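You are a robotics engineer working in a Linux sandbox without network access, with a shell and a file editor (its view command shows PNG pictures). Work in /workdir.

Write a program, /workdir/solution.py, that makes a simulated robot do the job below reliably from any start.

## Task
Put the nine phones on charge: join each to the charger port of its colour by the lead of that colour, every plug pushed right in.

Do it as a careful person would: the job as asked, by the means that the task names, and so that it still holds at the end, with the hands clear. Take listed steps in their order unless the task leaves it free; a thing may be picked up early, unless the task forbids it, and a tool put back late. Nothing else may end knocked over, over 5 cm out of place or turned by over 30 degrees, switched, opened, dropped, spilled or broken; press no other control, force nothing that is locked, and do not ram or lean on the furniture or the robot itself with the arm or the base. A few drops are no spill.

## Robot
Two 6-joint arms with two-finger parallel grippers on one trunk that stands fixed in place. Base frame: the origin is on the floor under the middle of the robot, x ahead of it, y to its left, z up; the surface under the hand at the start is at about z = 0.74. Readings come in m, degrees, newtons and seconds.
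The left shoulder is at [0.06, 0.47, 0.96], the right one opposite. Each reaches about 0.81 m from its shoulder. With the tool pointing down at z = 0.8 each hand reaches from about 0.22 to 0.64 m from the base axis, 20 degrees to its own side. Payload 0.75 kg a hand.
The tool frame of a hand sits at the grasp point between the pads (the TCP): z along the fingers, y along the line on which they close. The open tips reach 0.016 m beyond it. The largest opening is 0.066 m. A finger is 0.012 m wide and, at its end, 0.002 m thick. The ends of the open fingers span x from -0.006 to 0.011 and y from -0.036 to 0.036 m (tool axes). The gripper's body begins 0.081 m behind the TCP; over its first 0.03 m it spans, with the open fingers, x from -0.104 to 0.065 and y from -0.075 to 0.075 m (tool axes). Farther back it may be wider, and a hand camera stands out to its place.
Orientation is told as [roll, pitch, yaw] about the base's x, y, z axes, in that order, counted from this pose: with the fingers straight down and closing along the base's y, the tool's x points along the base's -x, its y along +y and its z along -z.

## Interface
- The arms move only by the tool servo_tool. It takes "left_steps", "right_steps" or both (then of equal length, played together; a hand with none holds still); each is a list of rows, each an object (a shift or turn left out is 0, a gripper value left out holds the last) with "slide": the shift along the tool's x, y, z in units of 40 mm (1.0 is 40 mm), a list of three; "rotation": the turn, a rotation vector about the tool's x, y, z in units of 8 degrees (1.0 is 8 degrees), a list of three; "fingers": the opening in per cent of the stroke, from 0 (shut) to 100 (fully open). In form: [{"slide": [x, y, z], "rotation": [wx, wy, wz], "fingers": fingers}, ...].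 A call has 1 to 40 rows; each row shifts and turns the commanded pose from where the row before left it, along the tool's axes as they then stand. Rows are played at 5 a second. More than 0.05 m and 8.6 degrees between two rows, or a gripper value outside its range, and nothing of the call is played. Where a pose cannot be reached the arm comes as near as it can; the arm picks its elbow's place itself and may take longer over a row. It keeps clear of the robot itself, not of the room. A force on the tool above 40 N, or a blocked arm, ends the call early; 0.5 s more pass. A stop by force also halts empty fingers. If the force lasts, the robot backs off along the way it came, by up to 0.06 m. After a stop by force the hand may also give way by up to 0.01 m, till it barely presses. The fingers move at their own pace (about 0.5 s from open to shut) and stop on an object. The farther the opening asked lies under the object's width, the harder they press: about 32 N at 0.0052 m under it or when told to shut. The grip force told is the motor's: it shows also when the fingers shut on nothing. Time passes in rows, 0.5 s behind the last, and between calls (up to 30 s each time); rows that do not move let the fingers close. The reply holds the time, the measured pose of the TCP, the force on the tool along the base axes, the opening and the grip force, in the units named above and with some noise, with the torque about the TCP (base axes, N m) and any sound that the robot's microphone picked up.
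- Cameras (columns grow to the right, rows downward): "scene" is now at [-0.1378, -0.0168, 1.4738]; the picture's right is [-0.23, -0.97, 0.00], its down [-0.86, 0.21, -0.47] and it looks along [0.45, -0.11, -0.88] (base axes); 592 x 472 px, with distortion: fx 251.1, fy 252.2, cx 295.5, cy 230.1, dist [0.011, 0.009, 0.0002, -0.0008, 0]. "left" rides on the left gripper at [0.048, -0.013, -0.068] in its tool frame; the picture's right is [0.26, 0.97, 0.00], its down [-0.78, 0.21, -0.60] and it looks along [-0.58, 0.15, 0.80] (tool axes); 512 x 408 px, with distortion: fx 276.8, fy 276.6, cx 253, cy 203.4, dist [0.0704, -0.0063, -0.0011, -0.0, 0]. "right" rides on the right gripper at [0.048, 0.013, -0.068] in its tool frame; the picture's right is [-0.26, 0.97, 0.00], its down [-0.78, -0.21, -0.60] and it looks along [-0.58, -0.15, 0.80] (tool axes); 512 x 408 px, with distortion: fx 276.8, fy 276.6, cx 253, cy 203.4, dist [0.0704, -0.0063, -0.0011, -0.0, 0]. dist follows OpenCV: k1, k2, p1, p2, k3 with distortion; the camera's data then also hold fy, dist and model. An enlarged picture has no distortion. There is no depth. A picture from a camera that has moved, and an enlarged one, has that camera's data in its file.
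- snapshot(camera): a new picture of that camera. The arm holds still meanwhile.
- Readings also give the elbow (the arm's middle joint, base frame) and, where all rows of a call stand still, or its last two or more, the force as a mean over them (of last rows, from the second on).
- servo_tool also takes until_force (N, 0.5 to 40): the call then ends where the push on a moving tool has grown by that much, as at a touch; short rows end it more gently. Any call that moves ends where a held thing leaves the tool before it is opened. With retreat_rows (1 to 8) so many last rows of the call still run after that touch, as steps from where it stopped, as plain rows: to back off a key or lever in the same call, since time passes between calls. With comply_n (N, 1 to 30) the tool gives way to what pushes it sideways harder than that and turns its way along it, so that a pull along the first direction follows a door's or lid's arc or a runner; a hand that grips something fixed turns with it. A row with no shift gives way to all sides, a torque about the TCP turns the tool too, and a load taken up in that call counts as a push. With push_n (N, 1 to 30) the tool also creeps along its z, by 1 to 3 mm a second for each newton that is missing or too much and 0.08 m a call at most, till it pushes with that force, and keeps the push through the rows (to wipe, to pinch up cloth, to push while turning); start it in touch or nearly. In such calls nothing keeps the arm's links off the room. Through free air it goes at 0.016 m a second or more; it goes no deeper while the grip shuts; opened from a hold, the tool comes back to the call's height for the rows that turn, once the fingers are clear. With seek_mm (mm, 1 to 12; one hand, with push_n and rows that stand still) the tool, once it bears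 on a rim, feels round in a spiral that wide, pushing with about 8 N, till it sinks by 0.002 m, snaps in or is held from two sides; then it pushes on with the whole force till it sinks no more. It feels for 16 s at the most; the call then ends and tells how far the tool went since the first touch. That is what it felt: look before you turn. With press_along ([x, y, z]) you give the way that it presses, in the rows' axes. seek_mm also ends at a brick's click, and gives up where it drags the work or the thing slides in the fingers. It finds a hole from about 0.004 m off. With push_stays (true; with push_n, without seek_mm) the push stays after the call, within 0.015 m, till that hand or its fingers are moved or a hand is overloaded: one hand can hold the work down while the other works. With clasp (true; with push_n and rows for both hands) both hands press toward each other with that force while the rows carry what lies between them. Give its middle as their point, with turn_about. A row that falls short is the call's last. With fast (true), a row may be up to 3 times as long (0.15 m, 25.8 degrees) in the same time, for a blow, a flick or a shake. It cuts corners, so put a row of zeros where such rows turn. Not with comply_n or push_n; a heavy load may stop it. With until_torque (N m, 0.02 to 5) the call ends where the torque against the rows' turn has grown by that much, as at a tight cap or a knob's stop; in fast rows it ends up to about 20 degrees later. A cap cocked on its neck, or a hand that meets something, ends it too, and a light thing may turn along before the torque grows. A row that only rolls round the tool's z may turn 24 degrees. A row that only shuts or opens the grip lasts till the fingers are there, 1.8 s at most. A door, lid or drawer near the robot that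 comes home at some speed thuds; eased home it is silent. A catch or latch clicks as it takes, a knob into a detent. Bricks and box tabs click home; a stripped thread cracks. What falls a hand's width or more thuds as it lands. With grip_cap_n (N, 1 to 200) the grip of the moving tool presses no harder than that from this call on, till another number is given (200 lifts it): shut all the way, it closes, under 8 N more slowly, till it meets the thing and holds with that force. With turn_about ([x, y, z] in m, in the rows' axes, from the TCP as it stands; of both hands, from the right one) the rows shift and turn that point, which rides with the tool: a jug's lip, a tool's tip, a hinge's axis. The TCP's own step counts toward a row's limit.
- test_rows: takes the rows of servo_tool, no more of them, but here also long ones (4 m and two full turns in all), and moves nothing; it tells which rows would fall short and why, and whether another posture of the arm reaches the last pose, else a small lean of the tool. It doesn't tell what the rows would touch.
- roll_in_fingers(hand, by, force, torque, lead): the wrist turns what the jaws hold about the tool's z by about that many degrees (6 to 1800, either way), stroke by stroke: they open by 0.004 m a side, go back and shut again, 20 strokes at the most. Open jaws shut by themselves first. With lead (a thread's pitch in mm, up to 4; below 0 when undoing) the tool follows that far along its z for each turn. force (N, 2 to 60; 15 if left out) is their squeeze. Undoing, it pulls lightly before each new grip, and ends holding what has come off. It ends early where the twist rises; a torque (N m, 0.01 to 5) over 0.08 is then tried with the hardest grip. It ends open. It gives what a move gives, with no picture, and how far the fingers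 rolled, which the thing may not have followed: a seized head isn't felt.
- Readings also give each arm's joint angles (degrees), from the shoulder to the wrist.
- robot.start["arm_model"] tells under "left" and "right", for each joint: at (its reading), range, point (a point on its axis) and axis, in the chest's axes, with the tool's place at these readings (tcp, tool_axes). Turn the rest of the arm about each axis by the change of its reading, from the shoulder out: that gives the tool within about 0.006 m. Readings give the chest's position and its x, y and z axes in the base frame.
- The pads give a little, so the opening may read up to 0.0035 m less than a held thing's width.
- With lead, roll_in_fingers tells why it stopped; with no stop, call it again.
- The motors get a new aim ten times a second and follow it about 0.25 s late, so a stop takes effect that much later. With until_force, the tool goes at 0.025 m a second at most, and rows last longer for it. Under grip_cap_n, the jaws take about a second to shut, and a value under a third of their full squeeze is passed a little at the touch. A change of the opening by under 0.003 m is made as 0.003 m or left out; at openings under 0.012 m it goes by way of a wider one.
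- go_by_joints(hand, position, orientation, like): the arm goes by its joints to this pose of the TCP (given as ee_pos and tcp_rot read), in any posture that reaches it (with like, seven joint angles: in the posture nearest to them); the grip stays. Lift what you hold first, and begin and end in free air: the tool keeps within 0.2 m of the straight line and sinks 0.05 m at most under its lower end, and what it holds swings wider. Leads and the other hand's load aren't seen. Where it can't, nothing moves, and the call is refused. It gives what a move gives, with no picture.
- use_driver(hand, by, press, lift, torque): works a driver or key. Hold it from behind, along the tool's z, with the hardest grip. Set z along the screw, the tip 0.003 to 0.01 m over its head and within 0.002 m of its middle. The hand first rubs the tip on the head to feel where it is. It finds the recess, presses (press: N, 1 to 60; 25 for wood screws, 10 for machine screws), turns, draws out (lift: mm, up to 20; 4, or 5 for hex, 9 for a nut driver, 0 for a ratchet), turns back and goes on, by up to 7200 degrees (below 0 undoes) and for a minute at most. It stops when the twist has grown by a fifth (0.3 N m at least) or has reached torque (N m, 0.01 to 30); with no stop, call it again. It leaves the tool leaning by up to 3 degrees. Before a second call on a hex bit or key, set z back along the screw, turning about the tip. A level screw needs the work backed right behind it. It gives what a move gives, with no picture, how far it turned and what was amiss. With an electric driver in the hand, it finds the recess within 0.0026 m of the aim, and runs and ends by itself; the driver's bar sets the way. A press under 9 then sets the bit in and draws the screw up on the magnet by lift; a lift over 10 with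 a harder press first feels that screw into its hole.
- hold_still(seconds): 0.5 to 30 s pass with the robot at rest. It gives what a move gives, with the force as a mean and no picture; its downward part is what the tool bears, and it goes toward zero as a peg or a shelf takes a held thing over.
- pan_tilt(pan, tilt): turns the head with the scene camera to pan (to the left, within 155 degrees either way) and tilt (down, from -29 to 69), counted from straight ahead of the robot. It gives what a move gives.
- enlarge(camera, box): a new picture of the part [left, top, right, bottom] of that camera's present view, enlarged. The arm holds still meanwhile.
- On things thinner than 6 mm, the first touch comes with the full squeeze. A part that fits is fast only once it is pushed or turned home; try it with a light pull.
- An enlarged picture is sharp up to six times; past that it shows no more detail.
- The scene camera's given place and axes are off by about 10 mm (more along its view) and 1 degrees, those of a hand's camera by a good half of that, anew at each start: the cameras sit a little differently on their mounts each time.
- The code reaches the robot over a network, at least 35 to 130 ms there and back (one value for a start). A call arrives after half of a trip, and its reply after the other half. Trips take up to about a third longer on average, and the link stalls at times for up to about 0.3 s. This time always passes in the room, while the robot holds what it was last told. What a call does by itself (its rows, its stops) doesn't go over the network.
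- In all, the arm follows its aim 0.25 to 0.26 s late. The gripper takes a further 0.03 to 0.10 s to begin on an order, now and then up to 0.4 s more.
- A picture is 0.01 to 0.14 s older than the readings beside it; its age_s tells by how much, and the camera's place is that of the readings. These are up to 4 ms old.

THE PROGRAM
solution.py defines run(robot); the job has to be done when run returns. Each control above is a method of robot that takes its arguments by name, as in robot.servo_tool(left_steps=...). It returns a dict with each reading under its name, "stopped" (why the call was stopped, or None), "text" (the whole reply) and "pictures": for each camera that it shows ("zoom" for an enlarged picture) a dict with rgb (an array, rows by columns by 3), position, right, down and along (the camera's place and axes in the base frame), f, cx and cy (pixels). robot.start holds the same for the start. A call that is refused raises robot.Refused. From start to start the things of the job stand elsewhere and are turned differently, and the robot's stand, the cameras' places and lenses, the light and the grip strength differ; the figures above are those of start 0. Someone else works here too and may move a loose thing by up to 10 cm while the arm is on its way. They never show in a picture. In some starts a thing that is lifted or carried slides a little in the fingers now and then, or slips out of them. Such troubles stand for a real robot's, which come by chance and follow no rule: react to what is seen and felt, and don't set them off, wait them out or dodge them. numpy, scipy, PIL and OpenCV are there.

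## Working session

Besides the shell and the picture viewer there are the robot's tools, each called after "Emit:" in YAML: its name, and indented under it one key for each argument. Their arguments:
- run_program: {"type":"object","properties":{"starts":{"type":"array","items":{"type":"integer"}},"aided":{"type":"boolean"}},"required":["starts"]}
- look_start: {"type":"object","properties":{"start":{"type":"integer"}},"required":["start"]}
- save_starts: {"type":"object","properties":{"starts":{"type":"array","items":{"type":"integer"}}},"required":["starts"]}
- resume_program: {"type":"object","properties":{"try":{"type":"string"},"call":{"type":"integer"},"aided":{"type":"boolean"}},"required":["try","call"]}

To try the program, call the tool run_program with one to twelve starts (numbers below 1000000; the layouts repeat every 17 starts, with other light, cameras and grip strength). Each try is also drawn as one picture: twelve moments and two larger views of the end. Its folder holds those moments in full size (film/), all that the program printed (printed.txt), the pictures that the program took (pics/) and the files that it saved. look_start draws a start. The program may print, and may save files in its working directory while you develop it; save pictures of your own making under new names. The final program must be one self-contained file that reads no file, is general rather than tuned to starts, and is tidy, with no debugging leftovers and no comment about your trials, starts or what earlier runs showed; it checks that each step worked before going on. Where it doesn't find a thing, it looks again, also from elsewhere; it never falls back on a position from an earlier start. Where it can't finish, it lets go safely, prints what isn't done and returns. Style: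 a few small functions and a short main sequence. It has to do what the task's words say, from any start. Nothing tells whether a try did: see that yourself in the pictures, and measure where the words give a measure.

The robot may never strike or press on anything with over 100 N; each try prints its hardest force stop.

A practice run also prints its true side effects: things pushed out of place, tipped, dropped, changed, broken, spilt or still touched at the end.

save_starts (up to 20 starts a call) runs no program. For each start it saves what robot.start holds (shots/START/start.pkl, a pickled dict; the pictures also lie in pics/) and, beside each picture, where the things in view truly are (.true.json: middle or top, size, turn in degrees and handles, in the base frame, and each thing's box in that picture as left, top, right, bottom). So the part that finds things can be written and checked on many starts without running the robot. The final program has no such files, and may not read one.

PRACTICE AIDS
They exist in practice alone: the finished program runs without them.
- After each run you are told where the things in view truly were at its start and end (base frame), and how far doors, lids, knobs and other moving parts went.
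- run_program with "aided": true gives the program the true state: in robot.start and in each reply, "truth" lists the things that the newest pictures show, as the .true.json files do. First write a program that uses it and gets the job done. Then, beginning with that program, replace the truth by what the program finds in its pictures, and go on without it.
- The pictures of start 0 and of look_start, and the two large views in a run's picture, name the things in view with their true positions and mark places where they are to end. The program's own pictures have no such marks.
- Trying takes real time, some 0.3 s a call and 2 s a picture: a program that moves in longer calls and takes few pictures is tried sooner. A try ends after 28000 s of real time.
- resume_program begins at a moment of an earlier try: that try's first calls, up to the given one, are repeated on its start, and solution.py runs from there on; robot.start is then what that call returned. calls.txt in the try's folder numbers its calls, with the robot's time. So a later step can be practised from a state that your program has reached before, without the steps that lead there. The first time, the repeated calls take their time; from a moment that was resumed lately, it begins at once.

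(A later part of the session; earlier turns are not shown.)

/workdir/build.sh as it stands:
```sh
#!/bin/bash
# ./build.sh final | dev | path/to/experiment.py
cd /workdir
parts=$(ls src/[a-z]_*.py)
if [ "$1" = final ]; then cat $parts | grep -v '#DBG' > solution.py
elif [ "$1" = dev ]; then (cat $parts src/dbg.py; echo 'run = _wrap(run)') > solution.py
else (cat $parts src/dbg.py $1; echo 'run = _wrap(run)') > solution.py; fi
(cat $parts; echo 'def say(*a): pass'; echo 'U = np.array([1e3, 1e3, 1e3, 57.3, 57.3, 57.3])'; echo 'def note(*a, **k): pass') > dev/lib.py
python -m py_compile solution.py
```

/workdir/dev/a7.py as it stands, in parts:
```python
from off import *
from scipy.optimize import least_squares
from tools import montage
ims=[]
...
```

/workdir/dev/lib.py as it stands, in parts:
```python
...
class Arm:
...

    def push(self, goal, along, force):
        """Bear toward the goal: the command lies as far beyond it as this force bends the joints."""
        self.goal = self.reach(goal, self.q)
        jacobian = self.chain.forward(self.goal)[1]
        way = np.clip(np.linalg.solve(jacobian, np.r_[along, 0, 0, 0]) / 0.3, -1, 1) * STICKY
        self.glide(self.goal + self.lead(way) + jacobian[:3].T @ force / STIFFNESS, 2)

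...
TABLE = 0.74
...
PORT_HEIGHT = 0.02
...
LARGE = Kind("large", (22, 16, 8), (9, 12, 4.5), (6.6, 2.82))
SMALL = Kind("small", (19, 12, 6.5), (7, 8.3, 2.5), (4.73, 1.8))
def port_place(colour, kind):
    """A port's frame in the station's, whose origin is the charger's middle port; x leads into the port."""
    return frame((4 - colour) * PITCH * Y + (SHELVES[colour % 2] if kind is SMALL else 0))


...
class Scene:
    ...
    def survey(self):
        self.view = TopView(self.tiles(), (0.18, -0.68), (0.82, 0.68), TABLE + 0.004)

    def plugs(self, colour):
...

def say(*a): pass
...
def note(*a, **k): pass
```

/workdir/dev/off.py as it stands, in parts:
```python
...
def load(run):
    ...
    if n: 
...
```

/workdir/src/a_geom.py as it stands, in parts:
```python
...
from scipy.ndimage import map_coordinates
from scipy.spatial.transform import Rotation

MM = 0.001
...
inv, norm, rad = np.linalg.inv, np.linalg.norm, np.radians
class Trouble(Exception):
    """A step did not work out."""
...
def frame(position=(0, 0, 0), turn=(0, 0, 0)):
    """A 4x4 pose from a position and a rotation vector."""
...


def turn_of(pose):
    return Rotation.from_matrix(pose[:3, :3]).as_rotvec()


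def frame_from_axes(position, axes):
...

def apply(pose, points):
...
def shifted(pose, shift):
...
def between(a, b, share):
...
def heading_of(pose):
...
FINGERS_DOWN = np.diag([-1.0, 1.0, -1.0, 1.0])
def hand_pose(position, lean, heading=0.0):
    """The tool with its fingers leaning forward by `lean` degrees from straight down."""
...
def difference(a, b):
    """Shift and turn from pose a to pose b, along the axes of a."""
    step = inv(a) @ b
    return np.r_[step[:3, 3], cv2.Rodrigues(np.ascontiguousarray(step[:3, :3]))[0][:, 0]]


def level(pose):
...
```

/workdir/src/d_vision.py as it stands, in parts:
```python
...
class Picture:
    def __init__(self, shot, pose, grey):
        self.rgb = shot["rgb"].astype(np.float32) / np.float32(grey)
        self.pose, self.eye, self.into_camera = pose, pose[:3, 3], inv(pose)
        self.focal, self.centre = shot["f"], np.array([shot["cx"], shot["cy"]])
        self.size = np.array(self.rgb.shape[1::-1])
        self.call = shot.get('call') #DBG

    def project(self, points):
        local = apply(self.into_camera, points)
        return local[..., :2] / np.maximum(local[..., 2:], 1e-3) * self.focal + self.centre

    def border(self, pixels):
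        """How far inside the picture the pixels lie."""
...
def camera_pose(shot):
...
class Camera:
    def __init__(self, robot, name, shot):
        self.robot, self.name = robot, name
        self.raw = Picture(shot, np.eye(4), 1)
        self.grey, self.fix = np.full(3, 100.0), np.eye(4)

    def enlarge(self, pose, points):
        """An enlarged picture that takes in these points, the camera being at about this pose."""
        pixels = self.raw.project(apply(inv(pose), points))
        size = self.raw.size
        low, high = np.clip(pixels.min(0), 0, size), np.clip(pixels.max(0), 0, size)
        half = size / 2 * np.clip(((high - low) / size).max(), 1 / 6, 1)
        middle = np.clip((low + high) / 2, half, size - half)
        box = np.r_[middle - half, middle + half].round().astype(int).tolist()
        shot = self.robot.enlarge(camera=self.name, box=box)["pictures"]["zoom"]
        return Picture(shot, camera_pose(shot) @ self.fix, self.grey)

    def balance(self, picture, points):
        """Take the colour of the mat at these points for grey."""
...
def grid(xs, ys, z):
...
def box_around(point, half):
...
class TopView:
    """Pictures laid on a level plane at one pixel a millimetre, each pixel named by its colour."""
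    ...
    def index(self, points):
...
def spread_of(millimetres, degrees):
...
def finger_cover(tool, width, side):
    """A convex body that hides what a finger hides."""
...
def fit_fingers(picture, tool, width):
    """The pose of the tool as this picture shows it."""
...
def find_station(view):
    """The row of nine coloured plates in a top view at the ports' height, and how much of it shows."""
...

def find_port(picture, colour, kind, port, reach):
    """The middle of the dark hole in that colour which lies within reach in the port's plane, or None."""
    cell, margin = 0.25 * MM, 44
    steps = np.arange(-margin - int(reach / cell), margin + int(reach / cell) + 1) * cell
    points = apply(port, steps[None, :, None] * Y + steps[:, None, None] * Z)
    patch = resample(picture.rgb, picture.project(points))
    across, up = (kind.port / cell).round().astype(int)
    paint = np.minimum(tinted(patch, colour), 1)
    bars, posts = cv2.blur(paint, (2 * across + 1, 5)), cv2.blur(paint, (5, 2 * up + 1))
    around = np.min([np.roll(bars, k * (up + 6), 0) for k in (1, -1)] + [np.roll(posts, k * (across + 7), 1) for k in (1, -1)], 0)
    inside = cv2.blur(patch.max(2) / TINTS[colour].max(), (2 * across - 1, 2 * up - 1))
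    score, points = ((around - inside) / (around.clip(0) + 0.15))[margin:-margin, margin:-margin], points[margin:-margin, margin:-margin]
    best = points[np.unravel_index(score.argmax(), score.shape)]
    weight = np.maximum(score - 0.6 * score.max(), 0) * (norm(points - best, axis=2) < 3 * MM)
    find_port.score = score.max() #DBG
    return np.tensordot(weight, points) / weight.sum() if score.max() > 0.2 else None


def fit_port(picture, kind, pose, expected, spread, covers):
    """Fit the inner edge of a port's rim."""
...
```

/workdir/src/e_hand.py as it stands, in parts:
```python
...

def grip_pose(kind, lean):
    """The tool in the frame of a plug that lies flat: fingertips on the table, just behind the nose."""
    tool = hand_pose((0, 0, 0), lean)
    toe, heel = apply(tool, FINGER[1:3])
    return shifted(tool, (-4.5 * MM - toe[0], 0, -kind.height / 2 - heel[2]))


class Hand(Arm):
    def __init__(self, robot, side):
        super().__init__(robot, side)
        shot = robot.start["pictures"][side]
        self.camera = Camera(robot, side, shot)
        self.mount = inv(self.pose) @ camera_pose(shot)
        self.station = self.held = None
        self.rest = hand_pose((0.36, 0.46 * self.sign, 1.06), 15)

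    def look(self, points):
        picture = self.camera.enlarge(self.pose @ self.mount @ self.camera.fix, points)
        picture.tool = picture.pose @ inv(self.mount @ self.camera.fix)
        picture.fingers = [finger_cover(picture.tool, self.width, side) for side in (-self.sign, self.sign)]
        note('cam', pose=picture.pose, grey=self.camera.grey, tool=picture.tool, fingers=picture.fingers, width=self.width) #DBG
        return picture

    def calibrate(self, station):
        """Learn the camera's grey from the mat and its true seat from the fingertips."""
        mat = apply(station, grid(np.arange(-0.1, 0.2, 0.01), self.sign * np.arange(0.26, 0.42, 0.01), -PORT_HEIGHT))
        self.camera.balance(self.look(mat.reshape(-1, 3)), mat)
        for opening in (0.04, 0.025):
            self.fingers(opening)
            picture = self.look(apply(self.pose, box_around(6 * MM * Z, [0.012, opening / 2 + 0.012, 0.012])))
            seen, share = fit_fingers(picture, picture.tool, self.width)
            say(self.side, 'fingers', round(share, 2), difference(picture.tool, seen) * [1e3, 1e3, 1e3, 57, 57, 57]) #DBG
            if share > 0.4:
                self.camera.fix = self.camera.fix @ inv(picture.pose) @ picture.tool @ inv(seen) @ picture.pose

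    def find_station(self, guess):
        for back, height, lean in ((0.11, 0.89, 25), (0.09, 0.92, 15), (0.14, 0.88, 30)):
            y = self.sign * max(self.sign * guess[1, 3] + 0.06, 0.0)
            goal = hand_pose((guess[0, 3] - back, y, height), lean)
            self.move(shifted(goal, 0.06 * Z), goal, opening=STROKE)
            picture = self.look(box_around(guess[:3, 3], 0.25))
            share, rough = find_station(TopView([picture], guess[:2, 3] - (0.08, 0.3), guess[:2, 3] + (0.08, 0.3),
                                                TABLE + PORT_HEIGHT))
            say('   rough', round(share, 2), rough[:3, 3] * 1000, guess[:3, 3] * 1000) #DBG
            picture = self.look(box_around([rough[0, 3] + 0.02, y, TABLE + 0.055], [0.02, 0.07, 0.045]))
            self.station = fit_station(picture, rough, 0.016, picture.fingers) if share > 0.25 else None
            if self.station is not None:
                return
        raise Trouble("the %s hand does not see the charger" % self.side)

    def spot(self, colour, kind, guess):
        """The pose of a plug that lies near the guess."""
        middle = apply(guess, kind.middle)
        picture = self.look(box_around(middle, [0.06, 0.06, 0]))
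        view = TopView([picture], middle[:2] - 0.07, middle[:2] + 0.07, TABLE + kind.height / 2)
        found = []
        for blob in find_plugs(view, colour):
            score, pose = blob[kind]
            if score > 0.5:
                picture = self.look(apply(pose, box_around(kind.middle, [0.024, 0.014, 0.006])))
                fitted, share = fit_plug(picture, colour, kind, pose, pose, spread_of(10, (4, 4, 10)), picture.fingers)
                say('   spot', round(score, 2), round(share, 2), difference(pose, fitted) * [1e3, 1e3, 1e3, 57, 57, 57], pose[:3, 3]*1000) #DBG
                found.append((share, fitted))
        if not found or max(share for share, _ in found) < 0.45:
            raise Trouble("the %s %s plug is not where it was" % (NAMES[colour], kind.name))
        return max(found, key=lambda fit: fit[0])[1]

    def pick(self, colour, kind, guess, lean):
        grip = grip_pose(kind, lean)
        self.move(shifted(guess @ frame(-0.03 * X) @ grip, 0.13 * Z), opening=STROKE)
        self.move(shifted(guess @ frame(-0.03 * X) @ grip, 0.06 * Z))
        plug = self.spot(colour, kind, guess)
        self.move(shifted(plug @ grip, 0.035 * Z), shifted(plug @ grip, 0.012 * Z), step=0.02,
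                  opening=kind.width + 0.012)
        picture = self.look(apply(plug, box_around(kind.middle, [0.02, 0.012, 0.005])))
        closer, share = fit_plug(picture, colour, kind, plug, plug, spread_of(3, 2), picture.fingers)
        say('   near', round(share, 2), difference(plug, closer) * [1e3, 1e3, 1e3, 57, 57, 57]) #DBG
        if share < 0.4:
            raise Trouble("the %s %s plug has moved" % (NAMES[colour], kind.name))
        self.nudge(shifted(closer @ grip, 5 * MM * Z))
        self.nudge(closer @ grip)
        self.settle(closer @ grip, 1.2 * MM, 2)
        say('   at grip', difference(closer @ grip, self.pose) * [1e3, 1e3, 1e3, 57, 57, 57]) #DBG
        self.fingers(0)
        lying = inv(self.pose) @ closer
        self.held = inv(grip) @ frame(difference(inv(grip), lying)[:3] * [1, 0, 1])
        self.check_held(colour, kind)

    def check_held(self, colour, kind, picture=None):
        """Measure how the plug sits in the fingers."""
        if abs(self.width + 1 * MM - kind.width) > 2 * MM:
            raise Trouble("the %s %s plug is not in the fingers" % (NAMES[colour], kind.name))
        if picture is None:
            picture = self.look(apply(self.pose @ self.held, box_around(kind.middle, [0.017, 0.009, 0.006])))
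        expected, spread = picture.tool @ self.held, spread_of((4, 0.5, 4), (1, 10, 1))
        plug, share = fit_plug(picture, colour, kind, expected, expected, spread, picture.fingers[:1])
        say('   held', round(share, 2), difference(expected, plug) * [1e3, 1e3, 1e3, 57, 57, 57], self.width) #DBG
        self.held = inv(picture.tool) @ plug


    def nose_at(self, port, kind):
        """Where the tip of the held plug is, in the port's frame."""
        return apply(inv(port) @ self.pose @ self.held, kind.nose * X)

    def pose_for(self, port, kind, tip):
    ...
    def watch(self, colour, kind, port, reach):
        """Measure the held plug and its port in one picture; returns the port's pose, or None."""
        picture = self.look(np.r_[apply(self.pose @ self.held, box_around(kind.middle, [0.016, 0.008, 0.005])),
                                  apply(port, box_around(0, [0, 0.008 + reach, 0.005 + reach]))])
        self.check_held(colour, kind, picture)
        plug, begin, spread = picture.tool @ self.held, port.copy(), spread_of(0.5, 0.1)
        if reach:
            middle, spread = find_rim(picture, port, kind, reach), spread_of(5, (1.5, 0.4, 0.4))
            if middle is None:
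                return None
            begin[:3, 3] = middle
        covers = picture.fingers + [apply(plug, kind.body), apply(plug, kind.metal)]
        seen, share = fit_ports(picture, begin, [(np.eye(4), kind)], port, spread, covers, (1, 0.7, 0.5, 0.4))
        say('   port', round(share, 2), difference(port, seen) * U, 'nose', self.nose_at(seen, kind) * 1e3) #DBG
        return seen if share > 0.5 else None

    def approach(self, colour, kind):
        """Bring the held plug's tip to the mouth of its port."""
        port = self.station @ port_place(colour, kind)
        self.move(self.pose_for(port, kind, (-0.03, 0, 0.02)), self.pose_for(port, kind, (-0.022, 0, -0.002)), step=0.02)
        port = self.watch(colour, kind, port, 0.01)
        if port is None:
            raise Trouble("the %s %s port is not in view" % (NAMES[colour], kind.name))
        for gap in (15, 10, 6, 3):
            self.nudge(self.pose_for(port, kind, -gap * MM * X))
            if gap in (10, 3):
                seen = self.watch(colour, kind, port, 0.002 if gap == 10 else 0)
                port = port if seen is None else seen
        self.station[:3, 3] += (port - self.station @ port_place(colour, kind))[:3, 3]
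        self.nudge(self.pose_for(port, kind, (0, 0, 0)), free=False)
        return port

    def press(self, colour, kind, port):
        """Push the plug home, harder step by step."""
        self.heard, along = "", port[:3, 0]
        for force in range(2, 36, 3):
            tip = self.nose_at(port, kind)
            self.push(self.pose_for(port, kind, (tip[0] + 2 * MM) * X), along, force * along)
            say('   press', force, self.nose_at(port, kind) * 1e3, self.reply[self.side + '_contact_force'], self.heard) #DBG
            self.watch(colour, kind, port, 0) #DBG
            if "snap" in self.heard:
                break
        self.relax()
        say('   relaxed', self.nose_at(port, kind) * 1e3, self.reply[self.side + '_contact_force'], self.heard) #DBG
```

View /workdir/runs/018_start0/film.png

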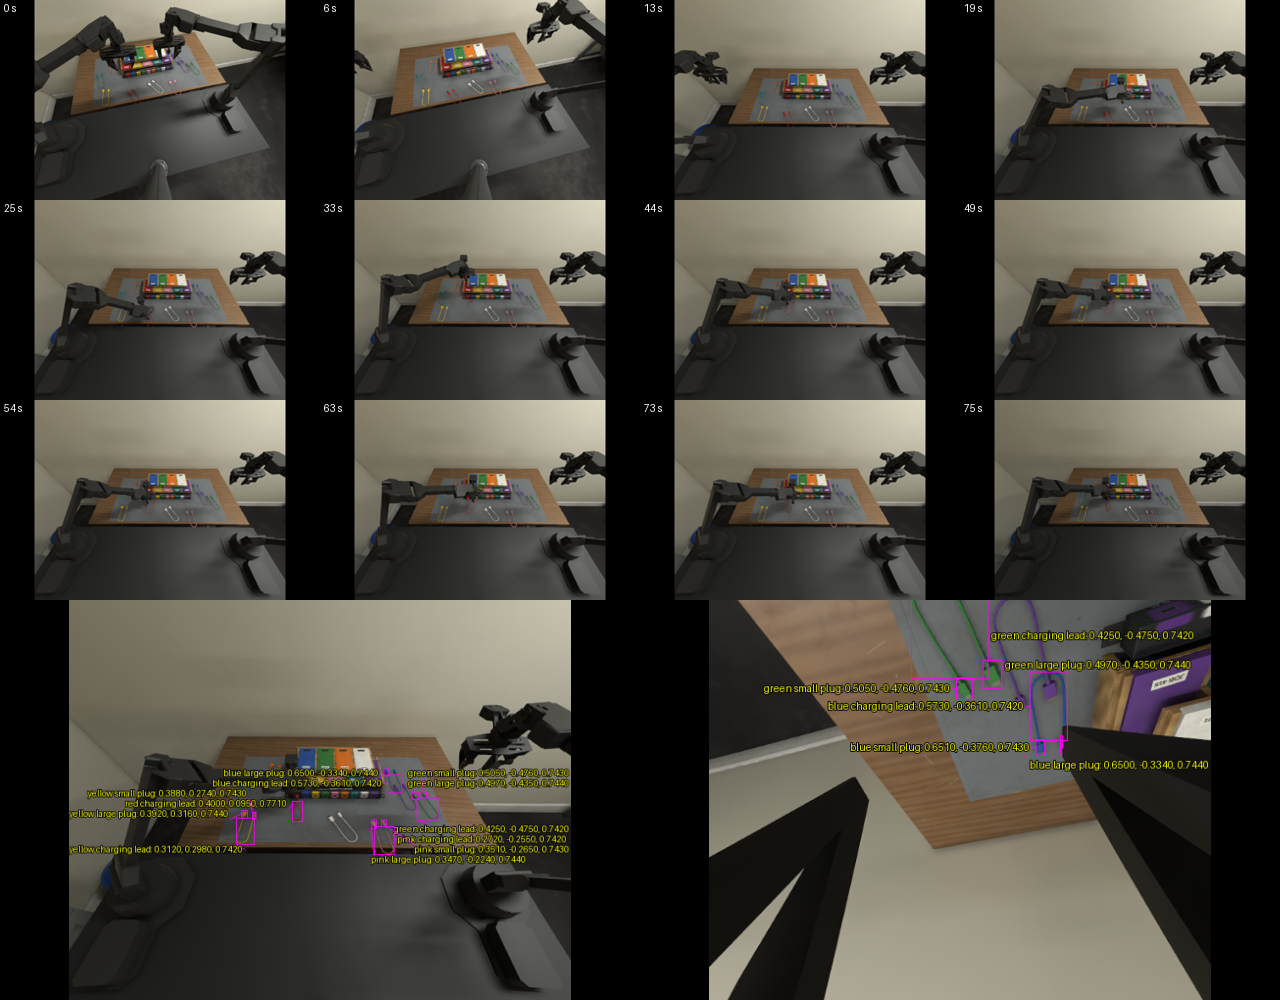

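```bash
cd /workdir; cat > src/b_arm.py <<'EOF'

# ---------------------------------------------------------------- arms

STROKE = 0.066
JOINTS = [0, 1, 3, 4, 5, 6]
STIFFNESS = np.array([100.0, 200.0, 215.0, 67.0, 123.0, 60.0])   # N m per radian
STICKY = np.array([1, 1, 1, 0, 0, 0])                            # joints whose friction is worth leading
SCATTER = rad([0.06, 0.12, 0.17, 0.3, 0.3, 0.3])                 # how well a joint repeats


class Chain:
    """Kinematics of one arm. The true joint angles are the motors' plus `offsets`."""

    def __init__(self, start, side):
        model = start["arm_model"][side]
        chest = frame_from_axes(start["chest position"], start["chest axes"])
        self.zero, self.offsets = rad(model["at"])[JOINTS], np.zeros(6)
        self.low, self.high = rad(model["range"])[JOINTS].T
        self.low[2:5], self.high[3] = rad([22, -135, 9]), rad(135)   # keep off the stretched elbow and wrist
        self.points = apply(chest, model["point"])[JOINTS]
        axes = np.array(model["axis"])[JOINTS] @ chest[:3, :3].T
        self.axes = axes / norm(axes, axis=1)[:, None]
        self.tool = chest @ frame_from_axes(model["tcp"], model["tool_axes"])

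    def forward(self, q):
        """The tool's pose and the Jacobian."""
        pose, axes, points = np.eye(4), [], []
        for axis, point, angle in zip(self.axes, self.points, q + self.offsets - self.zero):
            axes.append(pose[:3, :3] @ axis)
            points.append(apply(pose, point))
            joint = frame(turn=axis * angle)
            joint[:3, 3] = point - joint[:3, :3] @ point
            pose = pose @ joint
        pose = pose @ self.tool
        return pose, np.r_[np.cross(axes, pose[:3, 3] - points).T, np.transpose(axes)]

    def inverse(self, goal, q):
        """The joint angles near q that reach the goal, or None."""
        for _ in range(25):
            pose, jacobian = self.forward(q)
            error = np.r_[(goal - pose)[:3, 3], turn_of(goal @ inv(pose))]
            step = np.linalg.solve(jacobian.T @ jacobian + 1e-6 * np.eye(6), jacobian.T @ error)
            q = q + step * min(1, 0.5 / (np.abs(step).max() + 1e-12))
            if np.abs(error).max() < 1e-4:
                return q
        return None

    def solve(self, goal):
        """The joint angles for the goal with the elbow up and the wrist bent down, or None."""
        outward = apply(goal, -0.2 * Z) - self.points[1]
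        if norm(outward) > 0.63:
            return None
        bearing = np.arctan2(outward[1], outward[0])
        roll = (np.pi - np.arctan2(-goal[0, 1], goal[1, 1]) + bearing) % (2 * np.pi) - np.pi
        q = self.inverse(goal, np.r_[bearing, rad([25, 100, 0, 50]), roll])
        if q is not None and q[4] < 0:
            q = q + [0, 0, 0, np.pi, -2 * q[4], np.pi]
        return None if q is None else (q + np.pi) % (2 * np.pi) - np.pi

    def margin(self, q):
        """Degrees to the nearest limit of a joint."""
        return -90.0 if q is None else np.degrees(np.minimum(q - self.low, self.high - q).min())


class Arm:
    """One arm, with the command that it trails and the play that its joints have."""

    def __init__(self, robot, side):
        self.robot, self.side, self.sign = robot, side, 1 if side == "left" else -1
        self.motors, self.chain = Chain(robot.start, side), Chain(robot.start, side)
        self.friction = rad([[0, 0.27], [-1.0, 0.72], [-0.45, 0.42], [0, 0], [0, 0], [0, 0]])
        self.doubt = np.array([np.diag(rad([0.3, 0.12]) ** 2)] * 6)
        self.heard = ""
        self.read(robot.start)
        self.aim = self.goal = self.q

    @property
    def pose(self):
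        return self.chain.forward(self.q)[0]

    def read(self, reply):
        self.reply = reply #DBG
        turn = Rotation.from_euler("xyz", reply[self.side + "_tcp_rot"], degrees=True).as_rotvec()
        self.q = rad(reply[self.side + "_joint angles"])[JOINTS]
        self.refine(frame(reply[self.side + "_ee_pos"], turn) @ FINGERS_DOWN)
        self.width = reply[self.side + "_width"]
        self.heard += reply.get("heard") or ""

    def refine(self, reading):
        """Take the joint angles from a reading of the tool's pose, which is the finer of the two."""
        finer = self.motors.inverse(reading, self.q)
        if finer is not None and np.abs(finer - self.q).max() < rad(3):
            self.q = finer

    def anchor(self, q):
        """Give the arm an absolute command, so that it is known again."""
        pose = self.motors.forward(q)[0]
        angles = Rotation.from_matrix((pose @ FINGERS_DOWN)[:3, :3]).as_euler("xyz", degrees=True)
        self.read(self.robot.go_by_joints(hand=self.side, position=pose[:3, 3].tolist(), orientation=angles.tolist(),
                                          like=np.insert(np.degrees(q), 2, 0).tolist()))
        self.aim = self.goal = q

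    def rows(self, path):
        """The rows that take the command through these joint angles."""
        rows, last = [], self.motors.forward(self.aim)[0]
        for q in path:
            pose = self.motors.forward(q)[0]
            step = difference(last, pose)
            for parts in range(int(max(norm(step[:3]) / 0.049, norm(step[3:]) / rad(8.4))) + 1, 0, -1):
                stop = between(last, pose, 1 / parts)
                step, last = difference(last, stop), stop
                rows.append({"slide": (step[:3] / 0.04).tolist(), "rotation": (step[3:] / rad(8)).tolist()})
        return rows

    def play(self, path, opening=None):
        """Send the arm through these joint angles, one per row."""
        rows = self.rows(path)
        self.aim = path[-1]
        if opening is not None:
            rows[0]["fingers"] = min(100, opening / STROKE * 100)
        for first in range(0, len(rows), 40):
            before = self.q #DBG
            reply = self.robot.servo_tool(**{self.side + "_steps": rows[first:first + 40]})
            self.read(reply)
            note('play', side=self.side, path=np.array(path), q0=before, q=self.q, t=reply['time']) #DBG
            if reply["stopped"]:
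                self.anchor(self.q)
                raise Trouble("the %s arm was stopped" % self.side)

    def reach(self, goal, near=None):
        q = self.chain.solve(goal) if near is None else self.chain.inverse(goal, near)
        if self.chain.margin(q) < 0.3:
            raise Trouble("a pose is out of the %s arm's reach" % self.side)
        return q

    def lead(self, way):
        """How far the command has to lie from joints that are to move this way."""
        return self.friction[:, 0] + way * self.friction[:, 1]

    def learn(self, way, travel):
        """A Kalman step on each joint's sag and friction."""
        self.doubt[:, 0, 0] += (0.01 * travel + rad(0.02)) ** 2
        seen = np.c_[np.ones(6), way]
        reach = np.einsum("jab,jb->ja", self.doubt, seen)
        gain = reach / ((seen * reach).sum(1) + SCATTER ** 2)[:, None]
        gain[(way == 0) & (STICKY == 1)] = 0
        self.friction += gain * np.clip(self.aim - self.q - self.lead(way), -rad(1), rad(1))[:, None]
        self.doubt -= gain[:, :, None] * reach[:, None, :]

    def move(self, *goals, step=0.04, opening=None):
        """Go through free air to each goal in turn; the joints take the straight way."""
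        begin, path = self.q, [self.goal]
        for goal in goals:
            q, apart = self.reach(goal), difference(self.chain.forward(path[-1])[0], goal)
            count = int(max(norm(apart[:3]) / step, norm(apart[3:]) / rad(7), np.abs(q - path[-1]).max() / rad(10))) + 1
            path += list(np.linspace(path[-1], q, count + 1)[1:])
        way = np.sign(path[-1] - path[-2]) * (np.abs(path[-1] - path[-2]) > rad(0.3)) * STICKY
        self.goal = path[-1]
        self.play([q + self.lead(0) for q in path[1:-1]] + [self.goal + self.lead(way)], opening)
        self.learn(way, np.abs(self.q - begin).max())

    def glide(self, command, rows=1):
        rows = max(rows, int(np.abs(command - self.aim).max() / rad(2)) + 1)
        self.play(list(np.linspace(self.aim, command, rows + 1)[1:]))

    def nudge(self, goal, free=True):
        """A short, exact move."""
        self.goal = self.reach(goal, self.q)
        way = np.sign(self.goal - self.q) * (np.abs(self.goal - self.q) > rad(0.015)) * STICKY
        self.glide(self.goal + self.lead(way))
        if free:
            self.learn(way, 0)

    def settle(self, goal, tolerance, tries):
        for _ in range(tries):
            if norm((goal - self.pose)[:3, 3]) > tolerance:
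                self.nudge(goal)

    def push(self, goal, along, force):
        """Bear toward the goal: the command lies as far beyond it as this force bends the joints."""
        self.goal = self.reach(goal, self.q)
        jacobian = self.chain.forward(self.goal)[1]
        way = np.clip(np.linalg.solve(jacobian, np.r_[along, 0, 0, 0]) / 0.3, -1, 1) * STICKY
        self.glide(self.goal + self.lead(way) + jacobian[:3].T @ along * force / STIFFNESS, 2)

    def relax(self):
        """Bring the command back to where the arm is."""
        self.goal = self.q
        self.glide(self.q + self.lead(0), 3)

    def fingers(self, opening):
        """Set the opening, in metres."""
        self.play([self.aim] * 3, opening)
        self.read(self.robot.hold_still(seconds=0.5))

EOF
python - <<'EOF'
p='src/a_geom.py'; s=open(p).read()
s=s.replace("    return Rotation.from_matrix(pose[:3, :3]).as_rotvec()","    return cv2.Rodrigues(np.ascontiguousarray(pose[:3, :3]))[0][:, 0]")
s=s.replace("np.r_[step[:3, 3], cv2.Rodrigues(np.ascontiguousarray(step[:3, :3]))[0][:, 0]]","np.r_[step[:3, 3], turn_of(step)]")
s=s.replace("from scipy.spatial","from scipy.optimize import least_squares\nfrom scipy.spatial")
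open(p,'w').write(s)
p='src/d_vision.py'; s=open(p).read()
s=s.replace("        self.grey, self.fix = np.full(3, 100.0), np.eye(4)","        self.grey = np.full(3, 100.0)")
s=s.replace("camera_pose(shot) @ self.fix, self.grey)","camera_pose(shot), self.grey)")
s=s.replace('''        self.pose, self.eye, self.into_camera = pose, pose[:3, 3], inv(pose)
''','''        self.place(pose)
''').replace('''    def project(self, points):''','''    def place(self, pose):
        self.pose, self.eye, self.into_camera = pose, pose[:3, 3], inv(pose)

    def project(self, points):''')
open(p,'w').write(s)
p='src/e_hand.py'; s=open(p).read()
a,b=s.index("class Hand(Arm):"),s.index("    def spot(self")
s=s[:a]+'''class Hand(Arm):
    def __init__(self, robot, side):
        super().__init__(robot, side)
        shot = robot.start["pictures"][side]
        self.camera = Camera(robot, side, shot)
        self.seat = self.mount = inv(self.pose) @ camera_pose(shot)
        self.station = self.held = None
        self.rest = hand_pose((0.36, 0.46 * self.sign, 1.06), 15)

    def look(self, points):
        picture = self.camera.enlarge(self.pose @ self.seat, points)
        self.refine(picture.pose @ inv(self.mount))
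        picture.place(self.pose @ self.seat)
        picture.fingers = [finger_cover(self.pose, self.width, side) for side in (-self.sign, self.sign)]
        note('cam', pose=picture.pose, grey=self.camera.grey, tool=self.pose, fingers=picture.fingers, width=self.width, q=self.q, side=self.side) #DBG
        return picture

    def find_fingers(self, station):
        """Learn the camera's grey from the mat and its true seat from the fingertips."""
        mat = apply(station, grid(np.arange(-0.1, 0.2, 0.01), self.sign * np.arange(0.26, 0.42, 0.01), -PORT_HEIGHT))
        self.camera.balance(self.look(mat.reshape(-1, 3)), mat)
        for opening in (0.04, 0.025):
            self.fingers(opening)
            picture = self.look(apply(self.pose, box_around(6 * MM * Z, [0.012, opening / 2 + 0.012, 0.012])))
            seen, share = fit_fingers(picture, self.pose, self.width)
            say(self.side, 'fingers', round(share, 2), difference(self.pose, seen) * U) #DBG
            if share > 0.4:
                self.seat = inv(seen) @ picture.pose

    def sight_ports(self, picture, reach):
        """Each port that the picture shows: its place in the station, and where the camera sees it."""
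        found = []
        for colour in range(9):
            for kind in (LARGE, SMALL):
                port = self.station @ port_place(colour, kind)
                middle = find_port(picture, colour, kind, port, reach) if picture.border(picture.project(port[:3, 3])) > 0 else None
                if middle is not None:
                    port[:3, 3] = middle
                    port, share = fit_port(picture, kind, port, port, spread_of(8, 3), picture.fingers)
                    if share > 0.6:
                        found.append((port_place(colour, kind)[:3, 3], apply(picture.into_camera, port[:3, 3])))
        return np.array(found).reshape(-1, 2, 3)

    def adjust(self, sightings, expected):
        """Choose the joints' offsets and the station's pose that explain the sightings; returns the misses in mm."""
        spread = np.r_[rad([0.7, 0.7, 0.7, 3.5, 2, 3]), 0.03, 0.03, rad(1.2)]

        def misses(values):
            self.chain.offsets, (x, y, turn) = (values * spread)[:6], (values * spread)[6:]
            self.station = expected @ frame((x, y, 0), turn * Z)
            points = [(apply(inv(self.chain.forward(q)[0] @ self.seat) @ self.station, found[:, 0]), found[:, 1])
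                      for q, found in sightings]
            return np.vstack([point * seen[:, 2:] / point[:, 2:] - seen for point, seen in points])[:, :2].ravel() / MM

        values = np.zeros(9)
        for tolerance in (10, 3, 0.6):
            def costs(values):
                miss = misses(values) / tolerance
                return np.r_[miss / (1 + miss ** 2) ** 0.4, values]
            values = least_squares(costs, values, max_nfev=15).x
        return norm(misses(values).reshape(-1, 2), axis=1)

    def calibrate(self, guess):
        """Look at the ports from several sides, to learn where they are and how the joints differ from their readings."""
        sightings, expected, good = [], guess, 0
        for aside, heading, lean, back, height in VIEWS * 2:
            y = self.sign * max(self.sign * guess[1, 3] + aside, aside - 0.04)
            target = np.array([(guess if self.station is None else self.station)[0, 3], y, TABLE + 0.05])
            goal = frame(target, self.sign * rad(heading) * Z) @ hand_pose((-back, 0, height), lean)
            if self.chain.margin(self.chain.solve(goal)) < 2:
                continue
            self.move(goal, opening=STROKE)
            if not good:
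                view = TopView([self.look(box_around(guess[:3, 3], 0.25))], guess[:2, 3] - (0.08, 0.3),
                               guess[:2, 3] + (0.08, 0.3), TABLE + PORT_HEIGHT)
                self.station = expected = frame(find_station(view)[1][:3, 3], heading_of(guess) * Z)
                target[0] = expected[0, 3]
            picture = self.look(box_around(target + 0.02 * X, [0.02, 0.07, 0.045]))
            found = self.sight_ports(picture, 0.02)
            if len(found) >= 3:
                sightings.append((self.q, found))
                misses = self.adjust(sightings, expected)
                good = np.sum(misses < 1)
                say(self.side, 'view', heading, len(found), good, np.median(misses), np.degrees(self.chain.offsets), self.station[:3, 3] * 1e3, np.degrees(heading_of(self.station))) #DBG
            if len(sightings) >= 4 and good >= 16:
                return
        if good < 6:
            raise Trouble("the %s hand does not see the ports" % self.side)

'''+s[b:]
s=s.replace("picture.tool","self.pose")
s=s.replace("find_rim(picture, port, kind, reach)","find_port(picture, colour, kind, port, reach)")
s=s.replace("fit_ports(picture, begin, [(np.eye(4), kind)], port, spread, covers, (1, 0.7, 0.5, 0.4))","fit_port(picture, kind, begin, port, spread, covers)")
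s=s.replace("along, force * along)","along, force)")
s=s.replace("(-0.022, 0, -0.002))","(-0.022, self.sign * -0.005, -0.002))")
s=s.replace('''def grip_pose''','''# Views of the ports: how far to the hand's side, heading, lean, how far back and how high.
VIEWS = [(0.06, 0, 30, 0.1, 0.08), (0.14, 0, 35, 0.07, 0.05), (0.13, 25, 25, 0.09, 0.08), (0.06, -30, 30, 0.08, 0.07),
         (0.12, 0, 12, 0.07, 0.12)]


def grip_pose''')
open(p,'w').write(s)
EOF
cat > dev/e12.py <<'EOF'
def finish(H, colour, kind):
    port = H.approach(colour, kind)
    H.press(colour, kind, port)
    H.check_held(colour, kind)
    H.fingers(kind.width + 0.01)
    H.move(shifted(H.pose, (-0.01, 0, 0.035)), step=0.02)
    H.look(box_around(port[:3, 3], 0.025))
    H.move(shifted(H.pose, 0.1 * Z), H.rest)
def run(robot):
    L, R = Hand(robot, 'left'), Hand(robot, 'right')
    for H in (L, R):
        H.move(H.rest); H.anchor(H.goal)
    S = Scene(robot); S.survey()
    for H in (R, L):
        H.find_fingers(S.station); H.calibrate(S.station)
        note('station', side=H.side, pose=H.station, offsets=H.chain.offsets)
        for x, y, z, lean, hd in ((-0.03, .27, .13, 25, -30), (0.1, .33, .12, 25, -80), (0.02, .27, .2, 10, 0)):
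            try: H.move(shifted(H.pose, 0.08 * Z), H.station @ hand_pose((x, y * H.sign, z), lean, rad(hd) * H.sign))
            except Trouble: continue
            H.look(box_around(H.station[:3, 3], 0.3)); note('rack', side=H.side)
        H.move(shifted(H.pose, 0.08 * Z), H.rest)
    L.move(hand_pose((0.4, 0.12, 1.03), 50, rad(-90)), opening=STROKE)
    for hd in (0, 90):
        R.move(hand_pose((0.4, -0.17, 1.0), 0, rad(hd)), opening=0.026)
        L.look(box_around(R.pose[:3, 3] + 0.08 * Z, 0.12)); note('grip', tool=R.pose)
    R.move(R.rest); L.move(L.rest)
    colour = 0
    g = S.plugs(colour)
    for kind in (LARGE, SMALL):
        P = g[kind]
        for hd, lean, up in ((0, 30, .05), (0, 35, .012), (-40, 25, .02), (40, 25, .02), (0, 0, .03), (-80, 20, .02)):
            try: L.move(shifted(P @ frame(turn=rad(hd) * Z) @ frame(-0.012 * X) @ grip_pose(kind, lean), up * Z), opening=STROKE)
            except Trouble: continue
            try: P = level(L.spot(colour, kind, P))
            except Trouble: continue
            L.look(apply(P, box_around(kind.middle, [0.02, 0.012, 0.005]))); note('dims', kind=kind.name, pose=P)
    L.move(shifted(L.pose, 0.1 * Z))
    L.pick(colour, LARGE, g[LARGE], 30)
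    port = L.station @ port_place(colour, LARGE)
    top = port @ frame((0.03, 0, 0.24)) @ inv(L.held)
    L.move(shifted(L.pose, (1.0 - L.pose[2, 3]) * Z), top, port @ frame((0.03, 0, 0.19)) @ inv(L.held))
    finish(L, colour, LARGE); S.survey()
    g = S.plugs(colour); say({k.name: (v[:3, 3], np.degrees(heading_of(v))) for k, v in g.items()})
    L.pick(colour, SMALL, g[SMALL], 30)
    L.move(shifted(L.pose, (-0.01, 0, 0.07)), step=0.02)
    finish(L, colour, SMALL); S.survey()
EOF
./build.sh dev/e12.py; cd dev; python - <<'EOF'
from off import *
import time
log,st=load('019_start2')
for side,sg in (('left',1),('right',-1)):
    ch=Chain(st,side); t=time.time(); n=0; bad=0
    rng=np.random.default_rng(0)
    for i in range(600):
        q=np.array([rng.uniform(-1.3,1.3),*[rng.uniform(a,b) for a,b in zip([0,.5,-1.5,.2,-2.5],[1.2,2.7,1.5,2,2.5])]])
        P=ch.forward(q)[0]
        if P[2,2]>-.6 or not .74<P[2,3]<1.1 or P[0,3]<.2: continue
        n+=1; r=ch.solve(P); bad+= r is None or np.abs(r-q).max()>.01
    print(n,bad,(time.time()-t)/n)
EOF
```

```text
135 0 0.0032225432219328705
135 0 0.002118184831407335
```

Emit:
run_program:
  starts: [1,2,3]

```text
start 1: the program ran to its end; ended at 195 s after 207 calls; force stops 0; side effects: none; picture: runs/020_start1/film.png
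truly, at the start (base frame, m): red charging lead middle [0.256, 0.225, 0.742]; red large plug middle [0.336, 0.243, 0.744], turned -92.0 degrees; red small plug middle [0.332, 0.201, 0.743], turned -92.0 degrees; blue charging lead middle [0.425, -0.268, 0.742]; blue large plug middle [0.484, -0.236, 0.744], turned -74.0 degrees; blue small plug middle [0.493, -0.277, 0.743], turned -74.0 degrees; yellow charging lead middle [0.317, 0.405, 0.742]; yellow large plug middle [0.392, 0.438, 0.744], turned -81.0 degrees; yellow small plug middle [0.397, 0.396, 0.743], turned -81.0 degrees; green charging lead middle [0.449, -0.407, 0.742]; green large plug middle [0.523, -0.372, 0.744], turned -79.0 degrees; pink charging lead middle [0.307, -0.14, 0.742]; pink large plug middle [0.385, -0.114, 0.744], turned -86.0 degrees; pink small plug middle [0.385, -0.156, 0.743], turned -86.0 degrees; orange charging lead middle [0.603, 0.286, 0.742]; orange large plug middle [0.665, 0.335, 0.744], turned -61.0 degrees
truly, at the end (base frame, m): red charging lead middle [0.421, 0.18, 0.776]; red large plug middle [0.47, 0.202, 0.762], turned -90.0 degrees; red small plug middle [0.51, 0.201, 0.797], turned -90.0 degrees; blue charging lead middle [0.425, -0.268, 0.742]; blue large plug middle [0.484, -0.236, 0.744], turned -74.0 degrees; blue small plug middle [0.493, -0.277, 0.743], turned -74.0 degrees; yellow charging lead middle [0.317, 0.405, 0.742]; yellow large plug middle [0.392, 0.438, 0.744], turned -81.0 degrees; yellow small plug middle [0.397, 0.396, 0.743], turned -81.0 degrees; green charging lead middle [0.449, -0.407, 0.742]; green large plug middle [0.523, -0.372, 0.744], turned -79.0 degrees; green small plug middle [0.529, -0.414, 0.743], turned -79.0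 degrees; pink charging lead middle [0.307, -0.14, 0.742]; pink large plug middle [0.385, -0.114, 0.744], turned -86.0 degrees; pink small plug middle [0.385, -0.156, 0.743], turned -86.0 degrees; orange charging lead middle [0.603, 0.286, 0.742]

start 2: the program ran to its end; ended at 134 s after 121 calls; force stops 0; side effects: none; picture: runs/020_start2/film.png
truly, at the start (base frame, m): red charging lead middle [0.239, 0.317, 0.742]; red large plug middle [0.319, 0.299, 0.744], turned -118.0 degrees; red small plug middle [0.297, 0.263, 0.743], turned -118.0 degrees; blue charging lead middle [0.498, -0.336, 0.742]; blue large plug middle [0.567, -0.292, 0.744], turned -72.0 degrees; blue small plug middle [0.577, -0.333, 0.743], turned -72.0 degrees; yellow charging lead middle [0.308, 0.342, 0.742]; yellow large plug middle [0.384, 0.359, 0.744], turned -84.0 degrees; yellow small plug middle [0.386, 0.317, 0.743], turned -84.0 degrees; green charging lead middle [0.482, -0.458, 0.742]; green large plug middle [0.556, -0.422, 0.744], turned -79.0 degrees; pink charging lead middle [0.236, -0.226, 0.742]; pink large plug middle [0.302, -0.179, 0.744], turned -69.0 degrees; pink small plug middle [0.315, -0.219, 0.743], turned -69.0 degrees; orange charging lead middle [0.409, 0.281, 0.742]; orange large plug middle [0.486, 0.308, 0.744], turned -86.0 degrees
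truly, at the end (base frame, m): red charging lead middle [0.239, 0.317, 0.742]; red large plug middle [0.319, 0.299, 0.744], turned -118.0 degrees; red small plug middle [0.297, 0.263, 0.743], turned -118.0 degrees; blue charging lead middle [0.498, -0.336, 0.742]; blue large plug middle [0.567, -0.292, 0.744], turned -72.0 degrees; blue small plug middle [0.577, -0.333, 0.743], turned -72.0 degrees; yellow charging lead middle [0.308, 0.342, 0.742]; yellow large plug middle [0.384, 0.359, 0.744], turned -84.0 degrees; yellow small plug middle [0.386, 0.317, 0.743], turned -84.0 degrees; green charging lead middle [0.482, -0.458, 0.742]; green large plug middle [0.556, -0.422, 0.744], turned -79.0 degrees; green small plug middle [0.562, -0.464, 0.743], turned -79.0 degrees; pink charging lead middle [0.236, -0.226, 0.742]; pink large plug middle [0.302, -0.179, 0.744], turned -69.0 degrees; pink small plug middle [0.315, -0.219, 0.743], turned -69.0 degrees; orange charging lead middle [0.409, 0.281, 0.742]
on.py", line 934, in run
    L.pick(colour, LARGE, g[LARGE], 30)
    ~~~~~~^^^^^^^^^^^^^^^^^^^^^^^^^^^^^
  File "solution.py", line 750, in pick
    self.move(shifted(guess @ frame(-0.03 * X) @ grip, 0.06 * Z))
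    ~~~~~~~~~^^^^^^^^^^^^^^^^^^^^^^^^^^^^^^^^^^^^^^^^^^^^^^^^^^^^
  File "solution.py", line 226, in move
    q, apart = self.reach(goal), difference(self.chain.forward(path[-1])[0], goal)
               ~~~~~~~~~~^^^^^^
  File "solution.py", line 205, in reach
    raise Trouble("a pose is out of the %s arm's reach" % self.side)
<run_path>.Trouble: a pose is out of the left arm's reach

start 3: the program ran to its end; ended at 220 s after 235 calls; force stops 0; side effects: none; picture: runs/020_start3/film.png
truly, at the start (base frame, m): red charging lead middle [0.351, 0.195, 0.742]; red large plug middle [0.43, 0.214, 0.744], turned -92.0 degrees; red small plug middle [0.427, 0.172, 0.743], turned -92.0 degrees; blue charging lead middle [0.427, -0.264, 0.742]; blue large plug middle [0.508, -0.273, 0.744], turned -111.0 degrees; blue small plug middle [0.491, -0.311, 0.743], turned -111.0 degrees; yellow charging lead middle [0.363, 0.411, 0.742]; yellow large plug middle [0.445, 0.414, 0.744], turned -103.0 degrees; yellow small plug middle [0.433, 0.374, 0.743], turned -103.0 degrees; green charging lead middle [0.589, -0.353, 0.742]; green large plug middle [0.67, -0.367, 0.744], turned -115.0 degrees; green small plug middle [0.65, -0.405, 0.743], turned -115.0 degrees; pink charging lead middle [0.292, -0.208, 0.742]; pink large plug middle [0.345, -0.145, 0.744], turned -55.0 degrees; pink small plug middle [0.367, -0.181, 0.743], turned -55.0 degrees; orange charging lead middle [0.514, 0.304, 0.742]
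truly, at the end (base frame, m): red charging lead middle [0.524, 0.253, 0.779]; red large plug middle [0.469, 0.202, 0.763], turned -90.0 degrees; red small plug middle [0.621, 0.271, 0.749], turned 46.0 degrees; blue charging lead middle [0.427, -0.264, 0.742]; blue large plug middle [0.508, -0.273, 0.744], turned -111.0 degrees; blue small plug middle [0.491, -0.311, 0.743], turned -111.0 degrees; yellow charging lead middle [0.363, 0.411, 0.742]; yellow large plug middle [0.445, 0.414, 0.744], turned -103.0 degrees; yellow small plug middle [0.433, 0.374, 0.743], turned -103.0 degrees; green charging lead middle [0.589, -0.353, 0.742]; green large plug middle [0.67, -0.367, 0.744], turned -115.0 degrees; green small plug middle [0.65, -0.405, 0.743], turned -115.0 degrees; pink charging lead middle [0.292, -0.208, 0.742]; pink large plug middle [0.345, -0.145, 0.744], turned -55.0 degrees; pink small plug middle [0.367, -0.181, 0.743], turned -55.0 degrees; orange charging lead middle [0.514, 0.304, 0.742]
^^^^^^^^^^^^^^^^^^^^^^^^^^^^^^^^^^^^^^^^^^^^^^^^^^^^^^^^^^^^^^^
  File "solution.py", line 256, in push
    self.glide(self.goal + self.lead(way) + jacobian[:3].T @ along * force / STIFFNESS, 2)
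    ~~~~~~~~~~^^^^^^^^^^^^^^^^^^^^^^^^^^^^^^^^^^^^^^^^^^^^^^^^^^^^^^^^^^^^^^^^^^^^^^^^^^^^
  File "solution.py", line 236, in glide
    self.play(list(np.linspace(self.aim, command, rows + 1)[1:]))
    ~~~~~~~~~^^^^^^^^^^^^^^^^^^^^^^^^^^^^^^^^^^^^^^^^^^^^^^^^^^^^
  File "solution.py", line 200, in play
    raise Trouble("the %s arm was stopped" % self.side)
<run_path>.Trouble: the left arm was stopped
```

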